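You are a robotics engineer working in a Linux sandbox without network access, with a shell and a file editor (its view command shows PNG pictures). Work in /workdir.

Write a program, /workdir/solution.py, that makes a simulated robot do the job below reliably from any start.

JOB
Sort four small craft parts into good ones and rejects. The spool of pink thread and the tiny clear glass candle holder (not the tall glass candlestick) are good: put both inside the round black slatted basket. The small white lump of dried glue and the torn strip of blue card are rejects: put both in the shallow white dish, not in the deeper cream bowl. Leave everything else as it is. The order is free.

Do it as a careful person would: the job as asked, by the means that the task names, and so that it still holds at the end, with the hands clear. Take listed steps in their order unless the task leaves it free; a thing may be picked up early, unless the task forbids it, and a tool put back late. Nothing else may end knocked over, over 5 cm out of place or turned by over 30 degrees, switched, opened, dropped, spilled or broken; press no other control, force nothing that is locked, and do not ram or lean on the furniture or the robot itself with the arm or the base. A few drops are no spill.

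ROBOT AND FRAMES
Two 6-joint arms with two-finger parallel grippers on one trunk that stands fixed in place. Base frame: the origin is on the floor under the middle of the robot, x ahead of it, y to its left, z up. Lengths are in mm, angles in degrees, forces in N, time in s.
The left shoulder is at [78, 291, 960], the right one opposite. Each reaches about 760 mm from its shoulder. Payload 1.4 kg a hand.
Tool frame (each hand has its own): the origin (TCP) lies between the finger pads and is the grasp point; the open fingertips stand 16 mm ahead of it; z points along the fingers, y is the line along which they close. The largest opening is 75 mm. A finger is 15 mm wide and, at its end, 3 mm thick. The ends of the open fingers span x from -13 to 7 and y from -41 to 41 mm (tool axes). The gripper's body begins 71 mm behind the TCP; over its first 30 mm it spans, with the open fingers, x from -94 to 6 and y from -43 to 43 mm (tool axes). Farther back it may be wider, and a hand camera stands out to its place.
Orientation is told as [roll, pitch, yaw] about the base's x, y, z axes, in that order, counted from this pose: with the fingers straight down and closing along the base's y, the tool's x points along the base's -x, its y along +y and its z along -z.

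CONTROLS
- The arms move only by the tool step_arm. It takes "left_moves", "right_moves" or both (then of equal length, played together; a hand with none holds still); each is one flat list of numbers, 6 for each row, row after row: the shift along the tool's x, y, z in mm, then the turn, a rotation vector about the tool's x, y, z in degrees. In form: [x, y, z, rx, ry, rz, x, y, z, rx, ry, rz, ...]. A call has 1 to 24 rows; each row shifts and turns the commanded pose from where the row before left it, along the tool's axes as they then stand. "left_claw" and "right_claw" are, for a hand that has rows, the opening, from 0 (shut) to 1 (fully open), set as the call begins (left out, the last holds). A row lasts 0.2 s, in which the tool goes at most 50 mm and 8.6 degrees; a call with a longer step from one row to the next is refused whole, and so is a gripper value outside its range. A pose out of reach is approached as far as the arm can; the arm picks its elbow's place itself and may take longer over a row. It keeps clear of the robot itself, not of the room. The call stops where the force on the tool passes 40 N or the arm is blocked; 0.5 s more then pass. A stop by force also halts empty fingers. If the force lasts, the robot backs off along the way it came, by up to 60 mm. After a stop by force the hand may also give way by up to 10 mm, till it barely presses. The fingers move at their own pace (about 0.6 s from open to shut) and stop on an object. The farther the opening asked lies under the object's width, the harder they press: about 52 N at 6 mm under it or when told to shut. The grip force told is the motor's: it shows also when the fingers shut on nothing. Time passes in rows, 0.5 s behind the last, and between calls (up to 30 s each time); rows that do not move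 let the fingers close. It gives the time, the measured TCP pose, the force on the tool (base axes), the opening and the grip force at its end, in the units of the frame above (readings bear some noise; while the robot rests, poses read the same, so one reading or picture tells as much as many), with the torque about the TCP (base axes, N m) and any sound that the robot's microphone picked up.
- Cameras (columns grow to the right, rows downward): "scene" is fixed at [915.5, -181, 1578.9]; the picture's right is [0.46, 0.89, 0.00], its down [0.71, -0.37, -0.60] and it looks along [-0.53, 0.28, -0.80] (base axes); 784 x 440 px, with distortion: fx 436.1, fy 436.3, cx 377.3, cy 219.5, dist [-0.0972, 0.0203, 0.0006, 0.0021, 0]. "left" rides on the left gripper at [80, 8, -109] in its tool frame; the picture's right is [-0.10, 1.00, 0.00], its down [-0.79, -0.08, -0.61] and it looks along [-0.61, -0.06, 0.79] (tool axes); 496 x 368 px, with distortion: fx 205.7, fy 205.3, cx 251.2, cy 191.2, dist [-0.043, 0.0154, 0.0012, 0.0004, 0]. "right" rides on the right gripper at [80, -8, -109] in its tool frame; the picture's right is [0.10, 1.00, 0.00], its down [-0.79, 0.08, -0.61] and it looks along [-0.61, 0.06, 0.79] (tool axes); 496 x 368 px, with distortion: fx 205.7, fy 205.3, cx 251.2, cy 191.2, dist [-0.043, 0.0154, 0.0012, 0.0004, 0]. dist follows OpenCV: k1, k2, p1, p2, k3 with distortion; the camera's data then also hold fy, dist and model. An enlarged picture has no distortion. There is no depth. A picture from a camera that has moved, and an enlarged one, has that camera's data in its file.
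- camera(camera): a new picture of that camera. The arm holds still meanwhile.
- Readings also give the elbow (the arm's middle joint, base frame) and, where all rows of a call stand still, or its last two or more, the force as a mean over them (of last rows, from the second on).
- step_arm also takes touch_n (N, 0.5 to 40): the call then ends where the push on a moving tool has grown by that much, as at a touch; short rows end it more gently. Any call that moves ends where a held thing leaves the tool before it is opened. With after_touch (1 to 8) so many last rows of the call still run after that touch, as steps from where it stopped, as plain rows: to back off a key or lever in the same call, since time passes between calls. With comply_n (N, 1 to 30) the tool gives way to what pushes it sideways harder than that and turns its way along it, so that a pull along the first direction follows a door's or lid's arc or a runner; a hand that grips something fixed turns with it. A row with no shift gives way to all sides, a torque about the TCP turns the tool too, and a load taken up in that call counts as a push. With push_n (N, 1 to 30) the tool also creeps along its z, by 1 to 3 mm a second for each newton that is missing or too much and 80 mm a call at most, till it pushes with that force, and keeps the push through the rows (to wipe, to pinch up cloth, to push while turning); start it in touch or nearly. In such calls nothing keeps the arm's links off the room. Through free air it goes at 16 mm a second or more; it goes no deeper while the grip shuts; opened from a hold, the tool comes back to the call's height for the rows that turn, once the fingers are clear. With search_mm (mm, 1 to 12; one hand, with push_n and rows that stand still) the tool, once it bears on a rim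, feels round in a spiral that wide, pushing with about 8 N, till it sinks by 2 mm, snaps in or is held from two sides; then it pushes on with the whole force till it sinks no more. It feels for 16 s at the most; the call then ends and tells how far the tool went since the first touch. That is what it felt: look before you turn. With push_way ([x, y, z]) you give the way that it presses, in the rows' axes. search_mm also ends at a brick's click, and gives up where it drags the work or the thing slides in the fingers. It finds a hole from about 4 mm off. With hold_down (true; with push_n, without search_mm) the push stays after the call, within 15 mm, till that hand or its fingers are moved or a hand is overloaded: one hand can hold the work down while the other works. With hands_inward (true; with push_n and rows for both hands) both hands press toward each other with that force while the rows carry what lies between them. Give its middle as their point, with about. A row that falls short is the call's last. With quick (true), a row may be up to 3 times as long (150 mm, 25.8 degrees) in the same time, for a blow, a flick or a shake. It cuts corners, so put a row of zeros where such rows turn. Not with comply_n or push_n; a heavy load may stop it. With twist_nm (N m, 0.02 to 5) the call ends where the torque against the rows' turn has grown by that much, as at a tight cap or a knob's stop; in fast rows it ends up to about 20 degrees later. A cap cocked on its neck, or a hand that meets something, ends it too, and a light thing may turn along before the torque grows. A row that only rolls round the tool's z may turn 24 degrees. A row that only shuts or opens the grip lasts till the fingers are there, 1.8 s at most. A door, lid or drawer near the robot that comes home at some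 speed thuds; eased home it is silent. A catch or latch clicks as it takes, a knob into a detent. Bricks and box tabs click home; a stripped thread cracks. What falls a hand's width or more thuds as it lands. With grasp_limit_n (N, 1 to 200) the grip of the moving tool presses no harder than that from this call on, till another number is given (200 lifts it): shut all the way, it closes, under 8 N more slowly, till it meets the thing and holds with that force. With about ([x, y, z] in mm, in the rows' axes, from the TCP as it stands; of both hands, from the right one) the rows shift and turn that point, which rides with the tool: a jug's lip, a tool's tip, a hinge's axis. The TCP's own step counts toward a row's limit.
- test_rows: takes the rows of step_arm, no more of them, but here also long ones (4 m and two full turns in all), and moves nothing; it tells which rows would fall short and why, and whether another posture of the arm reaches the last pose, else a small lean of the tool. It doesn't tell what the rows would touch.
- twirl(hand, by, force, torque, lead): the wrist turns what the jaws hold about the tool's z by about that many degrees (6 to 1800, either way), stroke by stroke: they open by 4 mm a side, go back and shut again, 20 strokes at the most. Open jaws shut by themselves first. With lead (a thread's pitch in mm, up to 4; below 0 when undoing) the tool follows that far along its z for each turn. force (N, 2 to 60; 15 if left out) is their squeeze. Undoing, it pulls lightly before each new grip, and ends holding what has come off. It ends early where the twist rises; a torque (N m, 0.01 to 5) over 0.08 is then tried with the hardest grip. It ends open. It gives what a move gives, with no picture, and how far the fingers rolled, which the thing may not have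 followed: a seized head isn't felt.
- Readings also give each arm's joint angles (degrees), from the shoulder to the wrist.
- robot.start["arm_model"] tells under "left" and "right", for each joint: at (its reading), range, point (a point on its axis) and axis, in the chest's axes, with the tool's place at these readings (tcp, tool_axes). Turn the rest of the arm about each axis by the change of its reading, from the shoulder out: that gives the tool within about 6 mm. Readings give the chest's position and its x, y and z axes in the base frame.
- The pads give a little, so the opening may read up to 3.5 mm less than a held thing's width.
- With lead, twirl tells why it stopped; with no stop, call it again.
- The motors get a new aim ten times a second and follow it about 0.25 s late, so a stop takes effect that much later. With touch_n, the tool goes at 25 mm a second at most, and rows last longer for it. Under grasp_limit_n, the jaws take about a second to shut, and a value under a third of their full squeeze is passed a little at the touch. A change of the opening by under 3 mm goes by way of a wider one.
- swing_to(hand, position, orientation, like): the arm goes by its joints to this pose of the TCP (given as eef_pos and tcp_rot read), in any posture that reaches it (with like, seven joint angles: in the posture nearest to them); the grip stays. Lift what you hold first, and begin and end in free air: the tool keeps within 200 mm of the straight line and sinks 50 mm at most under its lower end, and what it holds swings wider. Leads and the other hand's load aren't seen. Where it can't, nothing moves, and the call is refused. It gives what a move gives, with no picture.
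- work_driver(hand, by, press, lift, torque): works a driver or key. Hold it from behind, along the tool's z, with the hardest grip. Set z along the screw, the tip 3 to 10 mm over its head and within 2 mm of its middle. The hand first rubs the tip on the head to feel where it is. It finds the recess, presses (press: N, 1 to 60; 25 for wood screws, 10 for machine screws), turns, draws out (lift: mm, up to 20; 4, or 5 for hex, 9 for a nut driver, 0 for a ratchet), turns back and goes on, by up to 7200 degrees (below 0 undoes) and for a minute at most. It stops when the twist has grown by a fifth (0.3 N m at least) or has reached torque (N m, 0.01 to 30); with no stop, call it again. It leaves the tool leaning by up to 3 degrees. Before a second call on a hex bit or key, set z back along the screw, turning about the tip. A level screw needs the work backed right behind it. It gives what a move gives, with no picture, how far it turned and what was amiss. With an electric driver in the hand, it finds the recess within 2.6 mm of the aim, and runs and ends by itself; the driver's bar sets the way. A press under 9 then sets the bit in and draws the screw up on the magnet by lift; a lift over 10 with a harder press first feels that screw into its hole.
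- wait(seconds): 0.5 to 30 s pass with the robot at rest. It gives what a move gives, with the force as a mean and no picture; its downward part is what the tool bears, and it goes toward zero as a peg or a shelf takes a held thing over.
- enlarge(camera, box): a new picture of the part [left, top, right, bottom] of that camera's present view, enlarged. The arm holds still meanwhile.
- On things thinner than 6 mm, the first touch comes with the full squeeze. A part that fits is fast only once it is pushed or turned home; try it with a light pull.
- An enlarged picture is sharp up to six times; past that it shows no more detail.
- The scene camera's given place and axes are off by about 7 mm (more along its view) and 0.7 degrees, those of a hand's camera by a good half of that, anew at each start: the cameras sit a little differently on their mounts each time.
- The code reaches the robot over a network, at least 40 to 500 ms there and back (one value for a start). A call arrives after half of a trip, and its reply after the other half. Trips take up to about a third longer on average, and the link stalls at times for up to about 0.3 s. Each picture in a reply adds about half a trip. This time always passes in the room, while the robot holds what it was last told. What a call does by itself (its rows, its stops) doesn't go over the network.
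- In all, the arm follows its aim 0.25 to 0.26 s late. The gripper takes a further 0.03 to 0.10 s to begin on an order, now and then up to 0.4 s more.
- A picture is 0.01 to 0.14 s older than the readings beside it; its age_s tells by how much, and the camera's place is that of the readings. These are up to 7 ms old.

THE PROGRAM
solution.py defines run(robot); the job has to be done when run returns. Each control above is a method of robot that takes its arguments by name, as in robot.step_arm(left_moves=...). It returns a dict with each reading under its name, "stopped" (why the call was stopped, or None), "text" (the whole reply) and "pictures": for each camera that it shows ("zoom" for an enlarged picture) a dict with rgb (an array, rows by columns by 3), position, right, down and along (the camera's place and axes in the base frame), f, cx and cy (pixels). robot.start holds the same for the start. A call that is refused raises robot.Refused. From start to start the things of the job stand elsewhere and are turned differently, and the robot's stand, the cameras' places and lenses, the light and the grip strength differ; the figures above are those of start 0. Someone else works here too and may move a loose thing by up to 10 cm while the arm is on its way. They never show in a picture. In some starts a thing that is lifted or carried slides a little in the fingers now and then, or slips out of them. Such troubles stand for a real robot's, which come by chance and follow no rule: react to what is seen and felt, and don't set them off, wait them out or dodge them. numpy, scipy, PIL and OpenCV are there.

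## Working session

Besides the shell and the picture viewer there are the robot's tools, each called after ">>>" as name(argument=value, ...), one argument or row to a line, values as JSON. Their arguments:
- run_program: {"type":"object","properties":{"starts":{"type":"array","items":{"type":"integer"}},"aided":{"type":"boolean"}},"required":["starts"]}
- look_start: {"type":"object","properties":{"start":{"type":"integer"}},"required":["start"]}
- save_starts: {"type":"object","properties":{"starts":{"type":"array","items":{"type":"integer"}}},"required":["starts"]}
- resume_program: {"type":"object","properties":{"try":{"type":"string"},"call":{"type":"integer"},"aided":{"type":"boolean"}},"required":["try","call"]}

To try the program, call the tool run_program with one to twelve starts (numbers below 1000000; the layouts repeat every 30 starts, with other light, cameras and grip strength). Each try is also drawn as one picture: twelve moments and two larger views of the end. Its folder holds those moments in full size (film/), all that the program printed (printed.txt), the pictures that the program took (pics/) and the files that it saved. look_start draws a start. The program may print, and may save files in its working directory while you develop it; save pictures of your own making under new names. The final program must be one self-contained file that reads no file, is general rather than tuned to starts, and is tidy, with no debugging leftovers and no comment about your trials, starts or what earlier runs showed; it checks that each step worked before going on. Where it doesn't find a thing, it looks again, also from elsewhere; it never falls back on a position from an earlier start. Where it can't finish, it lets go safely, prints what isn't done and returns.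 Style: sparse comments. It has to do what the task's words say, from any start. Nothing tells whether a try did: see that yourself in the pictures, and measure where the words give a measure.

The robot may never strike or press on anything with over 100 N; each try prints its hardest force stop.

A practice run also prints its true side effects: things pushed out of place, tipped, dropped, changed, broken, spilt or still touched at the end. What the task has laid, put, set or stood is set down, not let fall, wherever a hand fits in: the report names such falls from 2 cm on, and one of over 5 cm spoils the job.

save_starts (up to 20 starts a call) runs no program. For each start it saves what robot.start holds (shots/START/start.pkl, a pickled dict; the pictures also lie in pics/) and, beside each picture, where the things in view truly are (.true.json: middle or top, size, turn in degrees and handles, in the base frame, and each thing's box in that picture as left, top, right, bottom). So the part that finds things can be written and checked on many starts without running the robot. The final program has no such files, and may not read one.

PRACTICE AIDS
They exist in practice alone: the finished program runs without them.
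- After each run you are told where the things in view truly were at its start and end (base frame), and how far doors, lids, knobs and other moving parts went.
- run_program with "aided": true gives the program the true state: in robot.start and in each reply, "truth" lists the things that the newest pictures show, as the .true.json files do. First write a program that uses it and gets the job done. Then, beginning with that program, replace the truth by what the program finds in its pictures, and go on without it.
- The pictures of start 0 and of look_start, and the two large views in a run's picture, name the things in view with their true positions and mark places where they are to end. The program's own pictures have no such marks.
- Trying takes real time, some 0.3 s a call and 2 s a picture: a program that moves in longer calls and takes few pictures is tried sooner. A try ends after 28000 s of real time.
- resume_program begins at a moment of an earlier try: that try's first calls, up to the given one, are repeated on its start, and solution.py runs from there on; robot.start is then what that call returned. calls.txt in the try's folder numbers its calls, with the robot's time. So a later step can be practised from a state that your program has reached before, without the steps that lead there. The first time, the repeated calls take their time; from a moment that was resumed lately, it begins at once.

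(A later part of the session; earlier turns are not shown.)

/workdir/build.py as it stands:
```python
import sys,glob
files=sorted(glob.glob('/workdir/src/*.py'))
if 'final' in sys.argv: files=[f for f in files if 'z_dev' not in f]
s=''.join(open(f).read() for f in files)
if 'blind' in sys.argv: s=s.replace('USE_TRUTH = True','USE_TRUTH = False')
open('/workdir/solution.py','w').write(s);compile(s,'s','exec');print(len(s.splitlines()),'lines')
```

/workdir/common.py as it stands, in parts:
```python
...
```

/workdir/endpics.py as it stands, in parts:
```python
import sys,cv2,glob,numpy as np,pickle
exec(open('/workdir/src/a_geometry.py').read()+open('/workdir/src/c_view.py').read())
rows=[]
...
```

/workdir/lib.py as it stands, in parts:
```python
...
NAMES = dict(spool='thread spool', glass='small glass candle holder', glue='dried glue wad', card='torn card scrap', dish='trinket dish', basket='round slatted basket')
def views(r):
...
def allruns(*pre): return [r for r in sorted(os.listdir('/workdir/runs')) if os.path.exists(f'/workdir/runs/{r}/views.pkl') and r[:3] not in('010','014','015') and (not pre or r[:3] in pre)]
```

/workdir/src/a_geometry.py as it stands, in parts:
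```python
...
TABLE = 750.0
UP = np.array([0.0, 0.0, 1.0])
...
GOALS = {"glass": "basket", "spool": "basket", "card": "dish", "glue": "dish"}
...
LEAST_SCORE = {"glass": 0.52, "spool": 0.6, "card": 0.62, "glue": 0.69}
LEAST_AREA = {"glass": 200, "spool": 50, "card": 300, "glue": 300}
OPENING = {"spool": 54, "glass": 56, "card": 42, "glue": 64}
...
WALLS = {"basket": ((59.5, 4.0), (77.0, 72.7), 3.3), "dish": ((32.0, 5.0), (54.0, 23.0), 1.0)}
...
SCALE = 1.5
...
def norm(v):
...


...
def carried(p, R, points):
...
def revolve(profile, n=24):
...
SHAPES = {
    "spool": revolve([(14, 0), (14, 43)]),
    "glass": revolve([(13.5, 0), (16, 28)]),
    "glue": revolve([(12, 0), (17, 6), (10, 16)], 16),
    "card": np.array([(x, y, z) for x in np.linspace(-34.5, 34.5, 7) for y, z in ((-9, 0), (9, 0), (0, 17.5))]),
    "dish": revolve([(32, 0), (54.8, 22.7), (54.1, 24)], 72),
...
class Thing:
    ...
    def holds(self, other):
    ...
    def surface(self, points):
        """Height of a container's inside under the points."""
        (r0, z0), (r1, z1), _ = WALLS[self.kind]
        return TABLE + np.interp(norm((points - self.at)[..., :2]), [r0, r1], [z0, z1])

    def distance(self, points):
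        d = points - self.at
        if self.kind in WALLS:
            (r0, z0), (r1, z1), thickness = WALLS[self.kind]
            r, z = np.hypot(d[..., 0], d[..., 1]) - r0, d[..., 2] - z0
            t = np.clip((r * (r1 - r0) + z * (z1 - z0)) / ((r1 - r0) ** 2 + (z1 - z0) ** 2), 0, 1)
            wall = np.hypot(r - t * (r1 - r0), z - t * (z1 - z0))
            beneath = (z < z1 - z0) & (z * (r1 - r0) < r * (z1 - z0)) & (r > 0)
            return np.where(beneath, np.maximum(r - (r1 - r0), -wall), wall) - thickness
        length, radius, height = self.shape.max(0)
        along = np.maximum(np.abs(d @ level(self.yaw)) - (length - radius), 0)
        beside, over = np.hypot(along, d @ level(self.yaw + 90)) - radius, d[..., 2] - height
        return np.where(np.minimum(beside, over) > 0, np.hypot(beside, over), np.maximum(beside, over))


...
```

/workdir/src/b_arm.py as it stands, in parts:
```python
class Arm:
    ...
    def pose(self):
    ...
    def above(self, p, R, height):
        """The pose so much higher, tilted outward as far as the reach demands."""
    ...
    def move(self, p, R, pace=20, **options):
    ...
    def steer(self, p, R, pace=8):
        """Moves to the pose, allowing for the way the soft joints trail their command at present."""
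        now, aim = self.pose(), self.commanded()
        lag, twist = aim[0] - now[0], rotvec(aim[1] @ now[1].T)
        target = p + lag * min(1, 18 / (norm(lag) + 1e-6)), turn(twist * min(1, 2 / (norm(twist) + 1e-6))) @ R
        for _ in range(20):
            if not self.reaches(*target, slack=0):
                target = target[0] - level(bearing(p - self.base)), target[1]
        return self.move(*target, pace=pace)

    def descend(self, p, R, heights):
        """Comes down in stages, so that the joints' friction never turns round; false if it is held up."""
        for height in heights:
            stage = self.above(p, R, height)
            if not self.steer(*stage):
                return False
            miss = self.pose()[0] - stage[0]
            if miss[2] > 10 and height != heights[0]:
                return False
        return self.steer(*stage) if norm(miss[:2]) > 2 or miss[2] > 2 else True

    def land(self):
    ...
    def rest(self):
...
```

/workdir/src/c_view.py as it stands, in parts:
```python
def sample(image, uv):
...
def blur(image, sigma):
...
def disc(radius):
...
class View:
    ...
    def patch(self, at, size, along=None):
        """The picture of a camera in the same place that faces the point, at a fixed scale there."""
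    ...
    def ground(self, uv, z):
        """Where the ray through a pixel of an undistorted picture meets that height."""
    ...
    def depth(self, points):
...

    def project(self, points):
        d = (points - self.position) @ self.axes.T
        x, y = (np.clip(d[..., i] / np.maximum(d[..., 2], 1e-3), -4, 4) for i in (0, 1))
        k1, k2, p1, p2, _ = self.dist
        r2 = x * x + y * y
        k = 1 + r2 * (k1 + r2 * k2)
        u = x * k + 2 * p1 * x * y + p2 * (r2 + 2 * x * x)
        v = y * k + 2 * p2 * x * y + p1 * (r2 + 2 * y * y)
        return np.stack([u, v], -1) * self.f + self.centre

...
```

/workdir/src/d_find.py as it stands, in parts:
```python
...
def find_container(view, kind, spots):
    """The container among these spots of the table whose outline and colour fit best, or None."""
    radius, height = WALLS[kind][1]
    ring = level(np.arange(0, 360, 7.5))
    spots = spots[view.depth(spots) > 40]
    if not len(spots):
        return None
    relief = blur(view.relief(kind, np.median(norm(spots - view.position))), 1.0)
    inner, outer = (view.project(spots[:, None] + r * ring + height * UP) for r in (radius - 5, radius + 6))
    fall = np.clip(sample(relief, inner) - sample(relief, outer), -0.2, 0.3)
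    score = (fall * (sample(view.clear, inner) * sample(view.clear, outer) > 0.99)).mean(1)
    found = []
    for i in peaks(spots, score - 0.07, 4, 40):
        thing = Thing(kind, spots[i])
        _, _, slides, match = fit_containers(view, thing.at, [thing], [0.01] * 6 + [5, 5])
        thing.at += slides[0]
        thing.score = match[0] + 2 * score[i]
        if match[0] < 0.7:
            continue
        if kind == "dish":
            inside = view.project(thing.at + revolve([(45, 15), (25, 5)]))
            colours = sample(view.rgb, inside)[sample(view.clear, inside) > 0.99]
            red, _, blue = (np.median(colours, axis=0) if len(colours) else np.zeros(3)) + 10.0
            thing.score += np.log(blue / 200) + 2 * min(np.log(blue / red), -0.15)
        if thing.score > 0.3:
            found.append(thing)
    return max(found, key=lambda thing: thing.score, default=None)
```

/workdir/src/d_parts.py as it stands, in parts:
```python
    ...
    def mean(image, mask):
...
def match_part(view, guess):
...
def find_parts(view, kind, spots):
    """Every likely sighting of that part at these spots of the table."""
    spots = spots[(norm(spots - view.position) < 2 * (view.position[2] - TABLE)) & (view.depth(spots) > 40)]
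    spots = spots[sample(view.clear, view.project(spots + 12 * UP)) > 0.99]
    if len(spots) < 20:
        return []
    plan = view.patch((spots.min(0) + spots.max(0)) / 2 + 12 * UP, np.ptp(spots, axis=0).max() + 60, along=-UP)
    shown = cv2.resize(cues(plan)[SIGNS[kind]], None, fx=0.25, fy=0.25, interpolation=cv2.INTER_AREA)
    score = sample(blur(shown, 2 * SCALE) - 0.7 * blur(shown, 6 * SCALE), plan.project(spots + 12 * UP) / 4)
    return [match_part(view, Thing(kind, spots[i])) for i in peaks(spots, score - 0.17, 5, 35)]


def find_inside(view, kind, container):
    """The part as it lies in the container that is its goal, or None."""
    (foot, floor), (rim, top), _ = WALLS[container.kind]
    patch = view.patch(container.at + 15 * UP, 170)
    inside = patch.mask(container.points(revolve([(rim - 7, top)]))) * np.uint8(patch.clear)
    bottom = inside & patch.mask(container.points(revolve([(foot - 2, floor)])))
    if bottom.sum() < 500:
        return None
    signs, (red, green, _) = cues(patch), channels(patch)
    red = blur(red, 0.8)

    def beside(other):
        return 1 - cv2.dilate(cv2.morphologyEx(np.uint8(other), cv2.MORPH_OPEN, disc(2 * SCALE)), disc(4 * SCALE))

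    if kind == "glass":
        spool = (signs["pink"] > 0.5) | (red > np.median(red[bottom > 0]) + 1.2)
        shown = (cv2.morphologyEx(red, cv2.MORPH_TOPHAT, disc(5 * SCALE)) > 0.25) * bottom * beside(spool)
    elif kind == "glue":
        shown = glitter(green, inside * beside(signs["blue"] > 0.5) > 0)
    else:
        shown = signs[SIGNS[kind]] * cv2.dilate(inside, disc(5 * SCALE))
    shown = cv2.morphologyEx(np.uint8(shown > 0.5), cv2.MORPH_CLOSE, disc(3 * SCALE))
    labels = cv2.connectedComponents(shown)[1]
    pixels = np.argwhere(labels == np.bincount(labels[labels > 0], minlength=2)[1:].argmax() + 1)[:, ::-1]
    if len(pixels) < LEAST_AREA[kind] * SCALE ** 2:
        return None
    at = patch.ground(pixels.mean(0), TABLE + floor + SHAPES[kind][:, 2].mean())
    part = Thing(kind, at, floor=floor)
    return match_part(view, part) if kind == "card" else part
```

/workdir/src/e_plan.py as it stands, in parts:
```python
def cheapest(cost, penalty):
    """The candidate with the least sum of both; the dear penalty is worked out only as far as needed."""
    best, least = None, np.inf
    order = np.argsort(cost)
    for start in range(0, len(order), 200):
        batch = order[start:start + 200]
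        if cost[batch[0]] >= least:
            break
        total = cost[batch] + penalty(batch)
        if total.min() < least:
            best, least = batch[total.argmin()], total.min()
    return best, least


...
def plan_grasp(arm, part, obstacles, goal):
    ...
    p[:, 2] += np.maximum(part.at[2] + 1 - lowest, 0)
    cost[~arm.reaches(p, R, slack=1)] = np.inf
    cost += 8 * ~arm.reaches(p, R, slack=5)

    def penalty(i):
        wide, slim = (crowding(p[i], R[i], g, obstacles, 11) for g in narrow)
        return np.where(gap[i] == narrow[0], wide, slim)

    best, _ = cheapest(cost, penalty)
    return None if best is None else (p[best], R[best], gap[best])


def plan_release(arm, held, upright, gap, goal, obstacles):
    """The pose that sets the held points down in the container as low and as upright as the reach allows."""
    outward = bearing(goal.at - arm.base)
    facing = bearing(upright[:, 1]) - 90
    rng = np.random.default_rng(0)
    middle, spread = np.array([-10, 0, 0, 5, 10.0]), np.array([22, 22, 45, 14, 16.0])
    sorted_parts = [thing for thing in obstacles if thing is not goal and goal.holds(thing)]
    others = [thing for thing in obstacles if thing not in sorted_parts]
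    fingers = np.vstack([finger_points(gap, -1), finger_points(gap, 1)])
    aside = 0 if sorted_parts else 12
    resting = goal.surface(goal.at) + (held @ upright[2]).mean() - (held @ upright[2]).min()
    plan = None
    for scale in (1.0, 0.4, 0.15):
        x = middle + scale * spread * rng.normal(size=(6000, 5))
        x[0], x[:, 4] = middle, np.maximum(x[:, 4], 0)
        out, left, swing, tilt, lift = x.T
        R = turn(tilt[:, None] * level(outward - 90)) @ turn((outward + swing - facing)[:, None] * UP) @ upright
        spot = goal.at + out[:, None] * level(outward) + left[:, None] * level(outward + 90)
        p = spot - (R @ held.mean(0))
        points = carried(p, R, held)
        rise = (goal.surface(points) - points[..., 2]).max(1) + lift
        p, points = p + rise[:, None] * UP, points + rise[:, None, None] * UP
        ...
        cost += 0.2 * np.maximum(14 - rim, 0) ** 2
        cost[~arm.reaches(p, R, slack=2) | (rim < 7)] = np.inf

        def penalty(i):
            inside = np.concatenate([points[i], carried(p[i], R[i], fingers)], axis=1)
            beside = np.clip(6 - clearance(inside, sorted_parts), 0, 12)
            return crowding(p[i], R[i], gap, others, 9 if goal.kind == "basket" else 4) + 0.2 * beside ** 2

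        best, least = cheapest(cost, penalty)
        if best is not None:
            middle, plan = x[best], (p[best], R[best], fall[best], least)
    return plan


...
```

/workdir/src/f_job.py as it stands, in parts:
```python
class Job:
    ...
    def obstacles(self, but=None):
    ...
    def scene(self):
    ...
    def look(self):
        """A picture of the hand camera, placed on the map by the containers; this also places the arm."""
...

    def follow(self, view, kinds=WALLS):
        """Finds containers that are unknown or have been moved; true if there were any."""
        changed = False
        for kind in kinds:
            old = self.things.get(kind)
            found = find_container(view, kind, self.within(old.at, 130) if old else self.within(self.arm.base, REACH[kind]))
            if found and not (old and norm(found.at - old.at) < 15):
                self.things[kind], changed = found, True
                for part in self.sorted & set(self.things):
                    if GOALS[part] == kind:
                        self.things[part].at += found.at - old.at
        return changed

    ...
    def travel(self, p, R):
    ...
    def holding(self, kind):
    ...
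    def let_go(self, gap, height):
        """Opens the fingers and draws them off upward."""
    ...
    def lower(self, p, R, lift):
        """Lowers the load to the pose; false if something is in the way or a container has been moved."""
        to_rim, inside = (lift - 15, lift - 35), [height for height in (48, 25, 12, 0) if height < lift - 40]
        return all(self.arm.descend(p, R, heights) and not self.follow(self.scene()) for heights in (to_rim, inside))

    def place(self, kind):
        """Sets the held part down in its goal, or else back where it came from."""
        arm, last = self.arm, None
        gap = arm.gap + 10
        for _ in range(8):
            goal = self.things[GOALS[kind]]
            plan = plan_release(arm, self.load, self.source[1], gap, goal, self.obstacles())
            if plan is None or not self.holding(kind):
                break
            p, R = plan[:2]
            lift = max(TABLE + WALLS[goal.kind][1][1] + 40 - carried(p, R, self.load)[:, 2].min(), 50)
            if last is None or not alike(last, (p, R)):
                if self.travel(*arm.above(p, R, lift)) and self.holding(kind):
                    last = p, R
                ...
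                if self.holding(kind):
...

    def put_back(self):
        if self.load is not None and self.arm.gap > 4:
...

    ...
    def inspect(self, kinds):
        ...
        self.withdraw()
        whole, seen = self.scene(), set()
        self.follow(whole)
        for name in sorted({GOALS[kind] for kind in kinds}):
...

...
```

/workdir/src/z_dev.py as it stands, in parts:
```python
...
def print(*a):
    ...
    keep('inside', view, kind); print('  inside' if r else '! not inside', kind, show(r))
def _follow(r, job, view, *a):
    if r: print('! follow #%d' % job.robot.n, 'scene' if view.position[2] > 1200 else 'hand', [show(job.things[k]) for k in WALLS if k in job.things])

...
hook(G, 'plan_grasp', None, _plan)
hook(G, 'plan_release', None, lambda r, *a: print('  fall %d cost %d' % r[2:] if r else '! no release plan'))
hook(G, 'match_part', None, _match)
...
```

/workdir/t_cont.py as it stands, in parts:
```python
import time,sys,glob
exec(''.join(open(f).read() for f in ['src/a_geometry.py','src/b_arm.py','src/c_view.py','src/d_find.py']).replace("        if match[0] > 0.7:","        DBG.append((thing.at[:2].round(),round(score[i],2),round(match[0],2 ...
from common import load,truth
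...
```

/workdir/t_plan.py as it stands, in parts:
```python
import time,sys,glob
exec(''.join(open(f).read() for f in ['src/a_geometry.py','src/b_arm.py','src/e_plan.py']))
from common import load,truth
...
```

View /workdir/o.png

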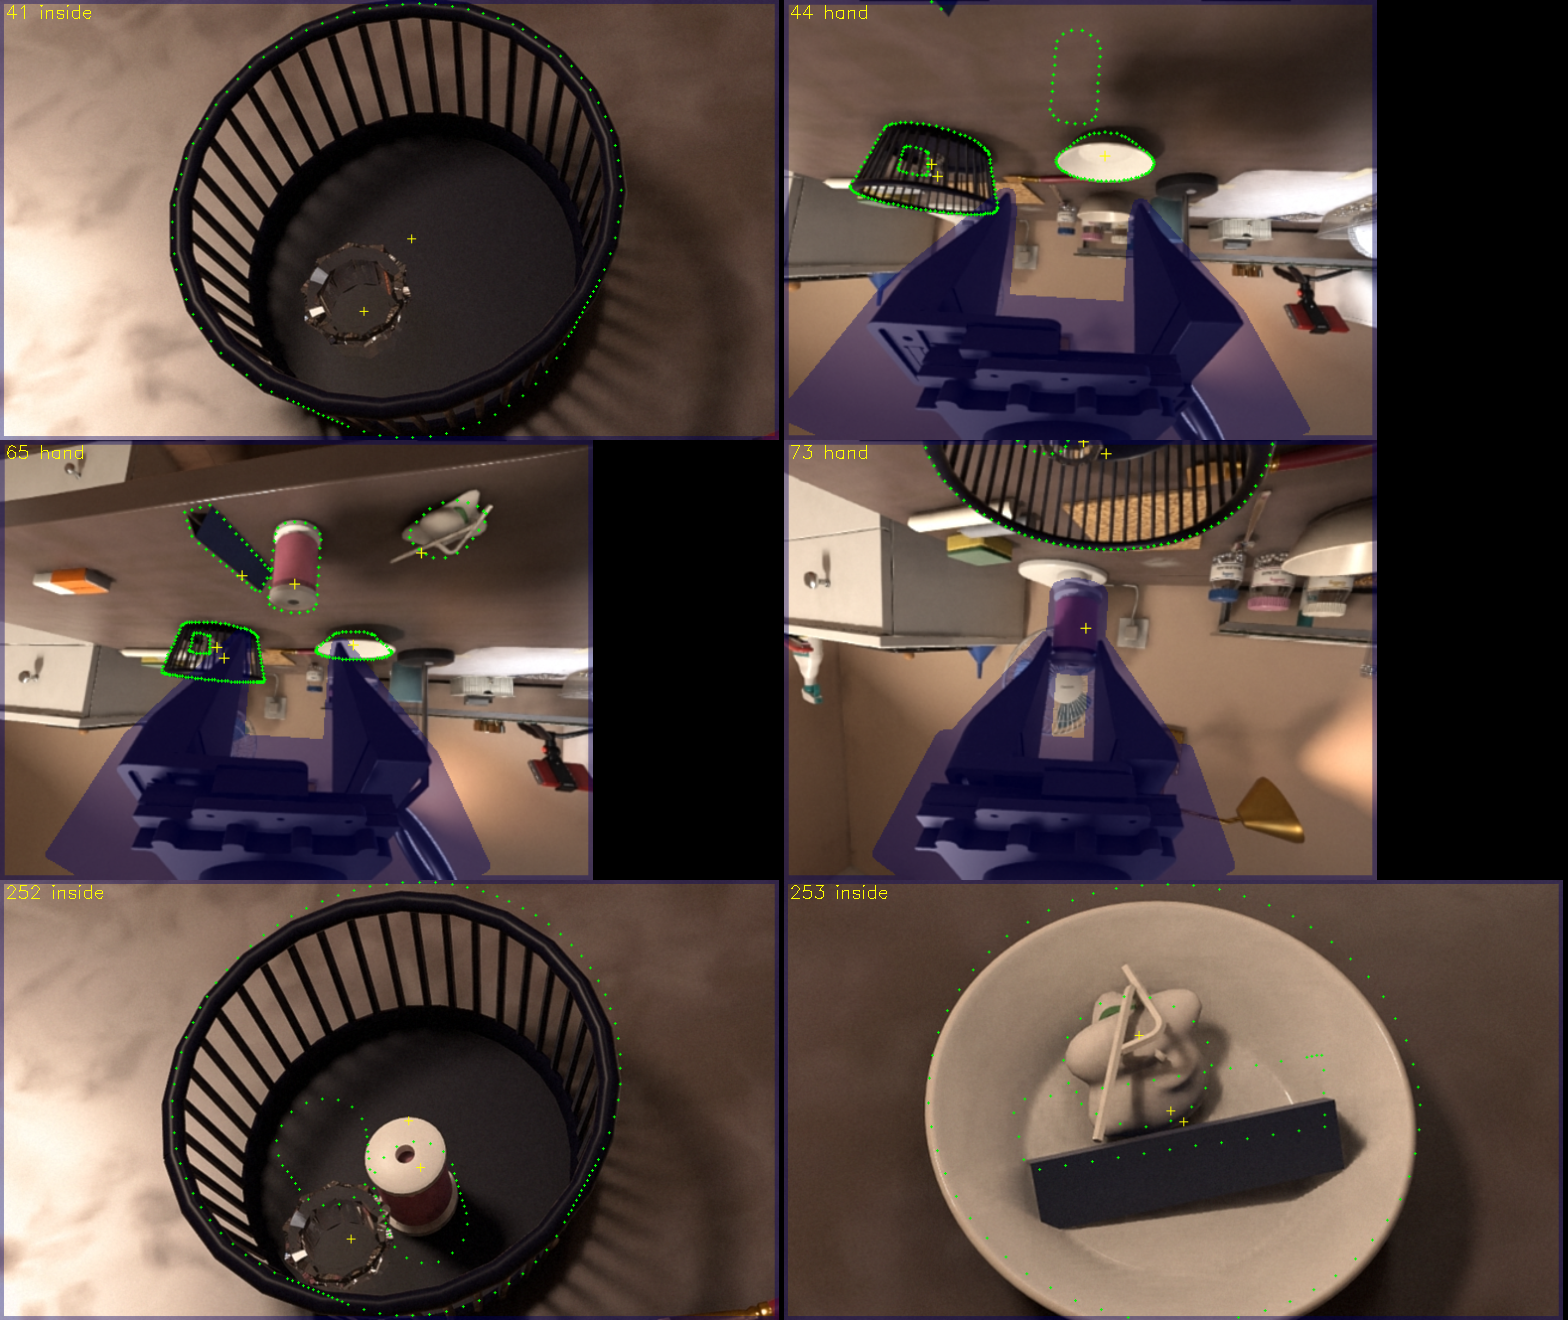

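```bash
cd /workdir && cat t_in.py; python3 - <<'E'
import re
def sub(f,a,b,n=1):
    s=open(f).read(); assert s.count(a)>=1,(f,a); open(f,'w').write(s.replace(a,b) if n==0 else s.replace(a,b,n))
sub('src/a_geometry.py','''        (r0, z0), (r1, z1), _ = WALLS[self.kind]
        return TABLE + np.interp(norm((points - self.at)[..., :2]), [r0, r1], [z0, z1])''','''        (r0, z0), (r1, z1), thickness = WALLS[self.kind]
        return TABLE + np.interp(norm((points - self.at)[..., :2]) + 2 * thickness, [r0, r1], [z0, z1])''')
sub('src/b_arm.py','''        """Comes down in stages, so that the joints' friction never turns round; false if it is held up."""
        for height in heights:
            stage = self.above(p, R, height)
            if not self.steer(*stage):
                return False
            miss = self.pose()[0] - stage[0]
            if miss[2] > 10 and height != heights[0]:
                return False
        return self.steer(*stage) if norm(miss[:2]) > 2 or miss[2] > 2 else True
''','''        """Comes down to the pose in stages; false if the hand is held up."""
        for height in heights:
            stage, tolerance = self.above(p, R, height), 2 if height == heights[-1] else 7
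            for _ in range(2):
                if not self.steer(*stage):
                    return False
                miss = self.pose()[0] - stage[0]
                if max(norm(miss[:2]), miss[2]) < tolerance:
                    break
            if miss[2] > 9:
                return False
        return True
''')
sub('src/b_arm.py','min(1, 18 / (norm(lag)','min(1, 22 / (norm(lag)')
sub('src/c_view.py','''    def project(self, points):''','''    def overlooks(self, spots):
        """Those spots of the table that it sees, and not at a grazing angle."""
        steep = (norm(spots - self.position) < 2 * (self.position[2] - TABLE)) & (self.depth(spots) > 40)
        return spots[steep & (np.abs(2 * self.project(spots) / self.size - 1).max(1) < 1.1)]

    def project(self, points):''')
sub('src/d_find.py','spots = spots[view.depth(spots) > 40]','spots = view.overlooks(spots)')
sub('src/d_parts.py','''    spots = spots[(norm(spots - view.position) < 2 * (view.position[2] - TABLE)) & (view.depth(spots) > 40)]
''','''    spots = view.overlooks(spots)
''')
sub('src/d_parts.py','''    labels = cv2.connectedComponents(shown)[1]
    pixels = np.argwhere(labels == np.bincount(labels[labels > 0], minlength=2)[1:].argmax() + 1)[:, ::-1]
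    if len(pixels) < LEAST_AREA[kind] * SCALE ** 2:
        return None
    at = patch.ground(pixels.mean(0), TABLE + floor + SHAPES[kind][:, 2].mean())
    part = Thing(kind, at, floor=floor)
    return match_part(view, part) if kind == "card" else part
''','''    window = disc((SHAPES[kind][:, 0].max() + 3) * SCALE)
    _, area, _, where = cv2.minMaxLoc(blur(cv2.filter2D(shown / SCALE ** 2, -1, window), SCALE))
    if area < LEAST_AREA[kind]:
        return None
    part = Thing(kind, patch.ground(np.array(where), TABLE + floor + SHAPES[kind][:, 2].mean()), floor=floor, score=area)
    return match_part(view, part) if kind in ("card", "spool") else part
''')
sub('src/f_job.py','''    def follow(self, view, kinds=WALLS):
        """Finds containers that are unknown or have been moved; true if there were any."""''','''    def follow(self, view, kinds=WALLS, slack=15):
        """Finds containers that are unknown or have been moved by more than the slack; true if there were any."""''')
sub('src/f_job.py','norm(found.at - old.at) < 15):','norm(found.at - old.at) < slack):')
sub('src/f_job.py','''        whole, seen = self.scene(), set()
        self.follow(whole)''','''        whole, seen = self.scene(), set()
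        self.follow(whole, slack=0)''')
E
```

```text
from lib import *
R={}
for r in allruns(*sys.argv[1:]):
    for i,v in enumerate(views(r)):
        w=v['view']
        if w.size[0]<600 or w.f[0]<700: continue
        for kind,k in GOALS.items():
            if NAMES[k] not in v['truth'] or NAMES[kind] not in v['truth']: continue
            C=Thing(k,v['truth'][NAMES[k]]['centre']+v['offset'])
            if (sample(w.clear,w.project(C.at+revolve([(50,10)])))<1).any(): continue
            c=v['truth'][NAMES[kind]]['centre']+v['offset']; there=C.holds(Thing(kind,c))
            p=find_inside(w,kind,C)
            R.setdefault((kind,bool(there)),[]).append((int(p.score) if p else 0, int(norm((p.at-c)[:2])) if p and there else r[9:]))
for k in sorted(R): print(k,len(R[k]),sorted(R[k],key=lambda x:x[0]*(1 if k[1] else -1))[:12])
```

```bash
cd /workdir && cat > t_in.py <<'E'
from lib import *
R={}
LEAST_AREA={k:0 for k in GOALS}
_m=match_part
def match_part(v,p):
    q=_m(v,p); q.area=p.score; return q
for r in allruns(*sys.argv[1:]):
    for i,v in enumerate(views(r)):
        w=v['view']
        if w.size[0]<600 or w.f[0]<700 or v['tag']=='close': continue
        for kind,k in GOALS.items():
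            if NAMES[k] not in v['truth'] or NAMES[kind] not in v['truth']: continue
            C=Thing(k,v['truth'][NAMES[k]]['centre']+v['offset'])
            if (sample(w.clear,w.project(C.at+revolve([(50,10)])))<1).any(): continue
            c=v['truth'][NAMES[kind]]['centre']+v['offset']; there=C.holds(Thing(kind,c))
            p=find_inside(w,kind,C)
            R.setdefault((kind,bool(there)),[]).append((int(getattr(p,'area',p.score)) if p else 0, int(norm((p.at-c)[:2])) if p and there else r[9:]))
for k in sorted(R):
    print(k,len(R[k]),sorted(R[k],key=lambda x:x[0]*(1 if k[1] else -1))[:12])
    if k[1]: print('    err',sorted([x[1] for x in R[k]])[::-1][:25])
E
python3 t_in.py 009 011 012 013 016
```

```text
Traceback (most recent call last):
  File "/workdir/t_in.py", line 10, in <module>
    if w.size[0]<600 or w.f[0]<700 or v['tag']=='close': continue
                                      ~^^^^^^^
KeyError: 'tag'
```

```bash
cd /workdir && sed -i "s/v\['tag'\]/v.get('tag')/" t_in.py && time python3 t_in.py 009 011 012 013 016
```

```text
('card', False) 46 [(0, '0'), (0, '0'), (0, '4'), (0, '4'), (0, '4'), (0, '4'), (0, '2'), (0, '2'), (0, '22'), (0, '22'), (0, '5'), (0, '5')]
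('card', True) 19 [(0, 8), (0, 8), (0, 8), (0, 8), (0, 8), (0, 1), (0, 1), (0, 3), (0, 6), (0, 4), (0, 5), (0, 12)]
    err [12, 12, 8, 8, 8, 8, 8, 6, 6, 5, 5, 4, 4, 3, 3, 2, 2, 1, 1]
('glass', False) 22 [(0, '0'), (0, '0'), (0, '4'), (0, '4'), (0, '2'), (0, '2'), (0, '5'), (0, '5'), (0, '5'), (0, '5'), (0, '10'), (0, '10')]
('glass', True) 18 [(281, 4), (293, 4), (321, 5), (370, 7), (374, 4), (376, 8), (412, 3), (431, 3), (440, 0), (444, 0), (446, 0), (450, 0)]
    err [8, 7, 5, 4, 4, 4, 4, 4, 3, 3, 3, 3, 2, 2, 0, 0, 0, 0]
('glue', False) 49 [(0, '0'), (0, '0'), (0, '4'), (0, '4'), (0, '4'), (0, '4'), (0, '2'), (0, '2'), (0, '22'), (0, '22'), (0, '5'), (0, '5')]
('glue', True) 16 [(808, 6), (820, 3), (822, 1), (826, 2), (832, 2), (836, 5), (843, 7), (845, 8), (846, 8), (860, 5), (873, 4), (893, 1)]
    err [8, 8, 7, 6, 5, 5, 4, 3, 3, 3, 2, 2, 2, 1, 1, 1]
('spool', False) 26 [(0, '0'), (0, '0'), (0, '4'), (0, '4'), (0, '2'), (0, '2'), (0, '5'), (0, '5'), (0, '5'), (0, '5'), (0, '10'), (0, '10')]
('spool', True) 14 [(0, 2), (0, 2), (0, 1), (0, 2), (0, 1), (0, 1), (0, 0), (0, 0), (0, 0), (0, 0), (0, 3), (0, 3)]
    err [5, 4, 3, 3, 2, 2, 2, 1, 1, 1, 0, 0, 0, 0]
real	0m6.190s
user	0m5.401s
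sys	0m0.927s
```

```bash
cd /workdir && python3 - <<'E'
s=open('t_in.py').read()
s=s.replace("LEAST_AREA={k:0 for k in GOALS}","import lib\nlib.LEAST_AREA={k:0 for k in GOALS}").replace("for r in allruns","lib.match_part=match_part\nfor r in allruns")
open('t_in.py','w').write(s)
E
python3 t_in.py 009 011 012 013 016
```

```text
('card', False) 46 [(122, '2'), (121, '2'), (0, '0'), (0, '0'), (0, '4'), (0, '4'), (0, '4'), (0, '4'), (0, '22'), (0, '22'), (0, '5'), (0, '5')]
('card', True) 19 [(690, 8), (690, 8), (691, 8), (692, 8), (780, 4), (783, 6), (785, 5), (786, 3), (838, 12), (840, 12), (957, 8), (960, 2)]
    err [12, 12, 8, 8, 8, 8, 8, 6, 6, 5, 5, 4, 4, 3, 3, 2, 2, 1, 1]
('glass', False) 22 [(116, '27'), (93, '27'), (39, '3'), (33, '3'), (32, '15'), (22, '2'), (20, '2'), (19, '10'), (13, '10'), (12, '10'), (5, '4'), (4, '4')]
('glass', True) 18 [(281, 4), (293, 4), (321, 5), (370, 7), (374, 4), (376, 8), (412, 3), (431, 3), (440, 0), (444, 0), (446, 0), (450, 0)]
    err [8, 7, 5, 4, 4, 4, 4, 4, 3, 3, 3, 3, 2, 2, 0, 0, 0, 0]
('glue', False) 49 [(160, '9'), (84, '24'), (73, '5'), (73, '5'), (70, '24'), (68, '29'), (56, '4'), (52, '4'), (48, '4'), (46, '4'), (41, '29'), (38, '2')]
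('glue', True) 16 [(808, 6), (820, 3), (822, 1), (826, 2), (832, 2), (836, 5), (843, 7), (845, 8), (846, 8), (860, 5), (873, 4), (893, 1)]
    err [8, 8, 7, 6, 5, 5, 4, 3, 3, 3, 2, 2, 2, 1, 1, 1]
('spool', False) 26 [(138, '15'), (17, '27'), (7, '27'), (6, '10'), (4, '10'), (2, '10'), (1, '5'), (1, '5'), (1, '5'), (1, '10'), (0, '0'), (0, '0')]
('spool', True) 14 [(124, 1), (160, 2), (160, 2), (163, 2), (165, 1), (185, 0), (191, 0), (192, 3), (194, 3), (227, 4), (228, 5), (300, 1)]
    err [5, 4, 3, 3, 2, 2, 2, 1, 1, 1, 0, 0, 0, 0]
```

```bash
cd /workdir && cat > t.py <<'E'
from lib import *
ims=[]
for r in allruns('009','011','012','013'):
    if not r.endswith(('start15','start27')): continue
    for i,v in enumerate(views(r)):
        w=v['view']
        if w.size[0]<600 or w.f[0]<700 or v.get('tag')=='close': continue
        C=Thing('basket',v['truth'][NAMES['basket']]['centre']+v['offset'])
        if (sample(w.clear,w.project(C.at+revolve([(50,10)])))<1).any(): continue
        p=find_inside(w,'spool',C); print(r,i,p and p.score, v['truth'][NAMES['spool']]['centre'],C.at)
        ims.append(w.patch(C.at+15*UP,200).rgb)
while len(ims)%5: ims.append(0*ims[0])
cv2.imwrite('o.png',np.vstack([np.hstack(ims[i:i+5]) for i in range(0,len(ims),5)])[...,::-1])
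E
python3 t.py
```

```text
012_start15 1 0.21258461475372314 [570.0, -126.0, 771.0] [ 691.  -202.3  750. ]
012_start15 30 0.6822054386138916 [691.0, -206.0, 775.0] [ 692.  -202.8  750. ]
012_start27 1 None [649.0, -148.0, 771.0] [730.2 -52.6 750. ]
012_start27 3 None [649.0, -148.0, 771.0] [730.2 -52.6 750. ]
012_start27 30 0.814206600189209 [721.0, -55.0, 768.0] [729.8 -52.7 750. ]
012_start27 32 0.8171586990356445 [721.0, -55.0, 768.0] [729.8 -52.7 750. ]
```

View /workdir/o.png

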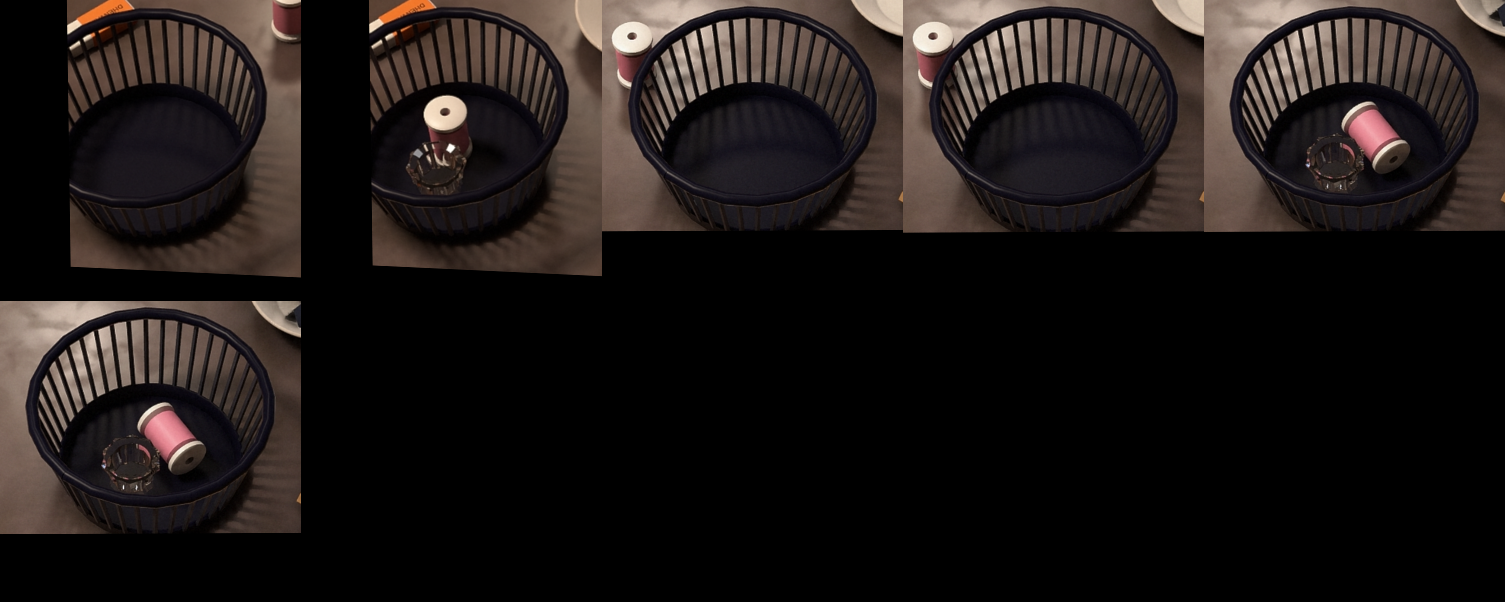

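```bash
cd /workdir && cat > ed.py <<'E'
def sub(f,a,b,n=1):
    f='/workdir/src/'+f+'.py'
    s=open(f).read(); assert s.count(a)>=1,(f,a); open(f,'w').write(s.replace(a,b) if n==0 else s.replace(a,b,n))
E
python3 - <<'E'
from ed import sub
sub('d_parts',''', floor=floor, score=area)
    return match_part(view, part) if kind in ("card", "spool") else part
''',''', floor=floor)
    if kind in ("card", "spool"):
        part = match_part(view, part)
    return part if container.holds(part) and part.score > 0.4 else None
''')
sub('a_geometry','"card": 300, "glue": 300}','"card": 300, "glue": 350}')
sub('e_plan','''def plan_release(arm, held, upright, gap, goal, obstacles):
    """The pose that sets the held points down in the container as low and as upright as the reach allows."""''',
'''def plan_release(arm, held, upright, gap, goal, obstacles, earlier=None):
    """The pose that sets the held points down in the container as low and as upright as the reach allows.

    Also gives the search's parameters; handed in again as `earlier`, they are only refined.
    """''')
sub('e_plan','''    middle, spread = np.array([-10, 0, 0, 5, 10.0]), np.array([22, 22, 45, 14, 16.0])
''','''    middle, scales = ([-10, 0, 0, 5, 10], (1.0, 0.4, 0.15)) if earlier is None else (earlier, (0.12,))
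''')
sub('e_plan','''    for scale in (1.0, 0.4, 0.15):
        x = middle + scale * spread * rng.normal(size=(6000, 5))''','''    for scale in scales:
        x = middle + scale * rng.normal(size=(6000, 5)) * [22, 22, 45, 14, 16]''')
sub('e_plan','''        best, least = cheapest(cost, penalty)
        if best is not None:
            middle, plan = x[best], (p[best], R[best], fall[best], least)
    return plan''','''        best = cheapest(cost, penalty)
        if best is not None:
            middle, plan = x[best], (p[best], R[best], x[best])
    return plan''')
sub('e_plan','    return best, least\n','    return best\n')
sub('e_plan','    best, _ = cheapest(cost, penalty)','    best = cheapest(cost, penalty)')
s=open('src/f_job.py').read()
a=s.index('    def place(self, kind):'); b=s.index('    def put_back')
s=s[:a]+'''    def hover(self, kind, gap):
        """Carries the load over its goal and looks at that; gives the pose to let go in and the height over it."""
        arm = self.arm

        def plan(earlier=None):
            return plan_release(arm, self.load, self.source[1], gap, self.things[GOALS[kind]], self.obstacles(), earlier)

        goal, first = self.things[GOALS[kind]], plan()
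        if first is None:
            return None
        p, R, parameters = first
        lift = max(TABLE + WALLS[goal.kind][1][1] + 40 - carried(p, R, self.load)[:, 2].min(), 50)
        if self.travel(*arm.above(p, R, lift)):
            if goal.kind not in self.look()[1]:
                self.follow(self.scene())
            if self.things[goal.kind] is goal and (final := plan(parameters)):
                return *final[:2], lift

    def place(self, kind):
        """Sets the held part down in its goal, or else back where it came from."""
        arm = self.arm
        gap = arm.gap + 10
        for _ in range(6):
            pose = self.hover(kind, gap)
            arm.rest()
            if pose and self.holding(kind):
                if self.lower(*pose):
                    if self.holding(kind):
                        self.released.add(kind)
                    return self.let_go(gap, pose[2] + 15)
                arm.move(*arm.above(*arm.pose(), 40), pace=10)
            if not self.holding(kind):
                break
        self.put_back()

'''+s[b:]
s=s.replace('''        return all(self.arm.descend(p, R, heights) and''','''        return all(self.arm.descend(p + 1.5 * UP, R, heights) and''')
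open('src/f_job.py','w').write(s)
sub('z_dev',"""lambda r, *a: print('  fall %d cost %d' % r[2:] if r else '! no release plan'))""","""lambda r, arm, held, up, gap, goal, *a: print('  fall %d' % (carried(r[0], r[1], held)[:, 2].mean() - goal.surface(goal.at) - (held @ up[2]).mean() + (held @ up[2]).min()), r[2]) if r else print('! no release plan'))""")
sub('z_dev','''def _follow(r, job, view, *a):
    if r: print(''','''def _follow(r, job, view, *a, **k):
    if r and not k and job.robot.n > 1: print(''')
E
cat t_plan.py; cat > brief.py <<'E'
import sys,re,glob,os
runs=[]
for a in sys.argv[1:]: runs+=sorted(glob.glob(f'/workdir/runs/{a}*'),key=lambda s:int(s.split('start')[-1]))
for r in runs:
    out=[]
    for l in open(f'{r}/dev.txt'):
        l=l.strip()
        if l.startswith('PICK'): out.append('\n   '+l.split()[1].upper())
        elif l.startswith('SURVEY') and out: out.append('survey')
        elif l.startswith('OVER') and out: out.append('over')
        elif 'MOVED' in l:
            n=[float(x) for x in re.findall(r'-?\d+\.\d+',l)];w=l.split('[')[0].split()
            out.append('mv:%s(%d,%d,%d)#%s'%({'holder':'glass','scrap':'card'}.get(w[-1],w[-1]),n[3]-n[0],n[4]-n[1],n[5]-n[2],l.split()[-1]))
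        elif 'STOP' in l: out.append('STOP#'+l.split()[2]+('left' if 'left the' in l else l[14:90]))
        elif 'SHORT' in l: out.append('SHORT#'+l.split()[2])
        elif l.startswith('fall'): out.append('f'+l.split()[1])
        elif l.startswith('spot'): out.append('s'+l.split()[2]+('' if 'err' not in l else '(%d,%d)'%tuple(float(x) for x in l.split('err [')[1].split(']')[0].split())))
        elif l.startswith('picked'): out.append('g'+l.split('gap ')[1].split()[0])
        elif l.startswith('! notl'): out.append('!notlowered')
        elif l.startswith(('! held','! fail','! putb')): out.append('!'+l.split()[1]+'#'+l.split('#')[1].split()[0]+' gap'+l.split('gap ')[1].split()[0])
        elif l.startswith(('!','Traceback','Not done','Stopped')): out.append(l[:150])
    print(os.path.basename(r),' '.join(out))
E
python3 build.py
```

```text
import time,sys,glob
exec(''.join(open(f).read() for f in ['src/a_geometry.py','src/b_arm.py','src/e_plan.py']))
from common import load,truth
from dev import SP,GL,WD,CD,DI,BK
class Rb: pass
for s in range(30):
    T={}
    for c in('scene','left','right'): T.update(truth(s,c))
    rb=Rb();rb.start=load(s);arm=Arm(rb,'right')
    th={k:Thing(k,T[n]['centre'],T[n]['yaw']+110*(k=='glue') if k in('card','glue') else 0) for k,n in dict(spool=SP,glass=GL,glue=WD,card=CD,dish=DI,basket=BK).items()}
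    out='%2d d%d '%(s,norm((th['basket'].at-arm.base)[:2]));t=time.time()
    for k,aside in [(k,0) for k in sys.argv[1:]]:
        part=th.pop(k);goal=th[GOALS[k]]
        g=plan_grasp(arm,part,list(th.values()),goal)
        if g is None: out+=k+' NOGRASP | ';continue
        p,R,gap=g;held=(part.points()-p)@R
        r=plan_release(arm,held,R,{'spool':37,'glass':40,'card':27,'glue':38}[k],goal,list(th.values()))
        if r is None: out+=k+' NOPLACE | ';continue
        q=arm.joints(p,R)[0];q2=arm.joints(r[0],r[1])[0]
        c=carried(r[0],r[1],held).mean(0)
        th[k]=Thing(k,c,part.yaw+rotvec(r[1]@R.T)[2],floor=4)
        o=bearing(goal.at-arm.base);out+='%s r%d t%2.0f l%3.0f s%3.0f g%d f%2.0f c%2.0f| '%(k[:3],norm((part.at-arm.base)[:2]),q[3],np.degrees(np.arcsin(R[2,1])),wrap(bearing(R[:,1])-90-part.yaw,180)*(k in('card','glue')),gap,r[2],r[3])
    print(out,'%.1f'%(time.time()-t))
1267 lines
```

```bash
cd /workdir && python3 - <<'E'
s=open('t_plan.py').read()
s=s.replace("f%2.0f c%2.0f| '","f%2.0f %s| '").replace("gap,r[2],r[3])","gap,c[2]-goal.surface(goal.at)-(held@R[2]).mean()+(held@R[2]).min(),r[2][:4].round().astype(int))")
s=s.replace("'%s r%d t%2.0f l%3.0f s%3.0f g%d f","'%s r%d t%2.0f l%3.0f s%3.0f g%d f")
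open('t_plan.py','w').write(s)
E
python3 t_plan.py glass spool
```

```text
 0 d670 gla r446 t45 l  0 s  0 g56 f 2 [31  8 -3  7]| spo r500 t45 l  0 s  0 g54 f 0 [-4 -1  3  0]|  0.4
 1 d664 gla r456 t40 l -0 s  0 g56 f 2 [23 -7 13  9]| spo r470 t40 l  0 s  0 g54 f 0 [-11   1  -2   0]|  0.4
 2 d697 gla r552 t45 l  0 s  0 g56 f12 [22 -6 11 13]| spo r647 t45 l  0 s  0 g54 f 9 [-14   1  -4   3]|  0.8
 3 d654 gla r565 t40 l -0 s  0 g56 f 1 [21 11 -3  5]| spo r502 t40 l -0 s  0 g54 f 0 [-11  -3  13   0]|  0.4
 4 d623 gla r400 t18 l  0 s  0 g56 f 1 [ 9 12 -1  4]| spo r411 t30 l  0 s  0 g54 f 0 [-21  -6  15   0]|  0.4
 5 d615 gla r573 t30 l  0 s  0 g56 f 0 [ 4 13 12  2]| spo r408 t30 l  0 s  0 g54 f 0 [-23  -9  25  -2]|  0.5
 6 d623 gla r428 t30 l  0 s  0 g56 f 1 [ 9 12 -1  4]| spo r503 t30 l  0 s  0 g54 f 0 [-21  -6  15   0]|  0.4
 7 d623 gla r482 t30 l  0 s  0 g56 f 1 [ 9 12 -1  4]| spo r420 t30 l  0 s  0 g54 f 0 [-22  -5  13   0]|  0.4
 8 d712 gla r455 t45 l -0 s  0 g56 f23 [  6 -11  12  13]| spo r538 t45 l  0 s  0 g54 f12 [24 12  1 18]|  0.8
 9 d708 gla r506 t45 l  0 s  0 g56 f16 [20  6 -7 15]| spo r516 t45 l  0 s  0 g54 f12 [-15  -1   1   5]|  0.9
10 d641 gla r550 t35 l -0 s  0 g56 f 1 [19 10 -5  6]| spo r531 t35 l  0 s  0 g54 f 0 [-14  -3   4   0]|  0.4
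11 d753 gla r606 t45 l  0 s  0 g56 f36 [-16 -13  10  19]| spo r656 t45 l  0 s  0 g54 f33 [-33   8  -4  13]|  0.7
12 d672 gla r547 t45 l  0 s  0 g56 f 2 [29  5 -6  7]| spo r477 t45 l  0 s  0 g54 f 0 [-6  0 -2 -1]|  0.5
13 d623 gla r435 t30 l  0 s  0 g56 f 1 [ 9 12 -1  4]| spo r415 t30 l -0 s  0 g54 f 0 [-22  -5  13   0]|  0.4
14 d646 gla r524 t35 l  0 s  0 g56 f 2 [20 11 -2  7]| spo r600 t35 l  0 s  0 g54 f 0 [-14  -3  -1   0]|  0.3
15 d647 gla r474 t35 l  0 s  0 g56 f 1 [16 11 -3  7]| spo r538 t35 l  0 s  0 g54 f 0 [-16  -3   4   0]|  0.3
16 d704 gla r628 t45 l  0 s  0 g56 f16 [22  7 -5 14]| spo r551 t45 l  0 s  0 g54 f 9 [-15   2  -3   4]|  0.6
17 d684 gla r621 t45 l  0 s  0 g56 f 2 [29 -5  2 10]| spo r510 t45 l  0 s  0 g54 f 0 [-7  0 -2  1]|  0.7
18 d582 gla r491 t19 l  0 s -0 g56 f 0 [  2 -13   0   0]| spo r453 t25 l  0 s  0 g54 f 0 [-19  16 -41   0]|  0.4
19 d735 gla r556 t45 l  0 s  0 g56 f34 [-3 12 -7 17]| spo r535 t45 l -0 s  0 g54 f27 [-37  -3   3   7]|  0.7
20 d660 gla r535 t40 l -0 s  0 g56 f 2 [28  8 -7  8]| spo r590 t38 l  0 s  0 g54 f 0 [-7 -3  0  0]|  0.4
21 d714 gla r478 t45 l  0 s  0 g56 f26 [  3 -11   7  12]| spo r679 t50 l  0 s  0 g54 f18 [-28   2  -5  -1]|  0.8
22 d753 gla r621 t45 l  0 s  0 g56 f36 [-16 -13  10  19]| spo r662 t45 l  0 s  0 g54 f31 [-32  11  -9  14]|  0.7
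23 d708 gla r603 t45 l  0 s  0 g56 f22 [ 15   8 -15  15]| spo r588 t45 l  0 s  0 g54 f13 [-22  -1   2   3]|  0.7
24 d754 gla r526 t45 l -0 s  0 g56 f35 [-11 -11   8  21]| spo r695 t54 l  0 s  0 g54 f31 [-32  -1  -1   5]|  0.8
25 d694 gla r666 t45 l -0 s  0 g56 f13 [ 24   6 -13  13]| spo r450 t45 l  0 s  0 g54 f 6 [-10   0   1   3]|  0.7
26 d686 gla r507 t45 l  0 s  0 g56 f 2 [24  0 -9 10]| spo r483 t45 l  0 s  0 g54 f 2 [-11   1  -2   1]|  0.8
27 d708 gla r431 t45 l  0 s  0 g56 f15 [19  6 -5 15]| spo r608 t44 l  0 s  0 g54 f13 [-17   0  -3   5]|  0.8
28 d753 gla r616 t45 l  0 s  0 g56 f35 [-11 -11   8  21]| spo r545 t45 l -0 s  0 g54 f32 [-32  11  -9  14]|  0.7
29 d765 gla r593 t45 l  0 s  0 g56 f40 [-24  12  -6  19]| spo r601 t45 l  0 s  0 g54 f34 [-37  -2   1  16]|  0.6
```

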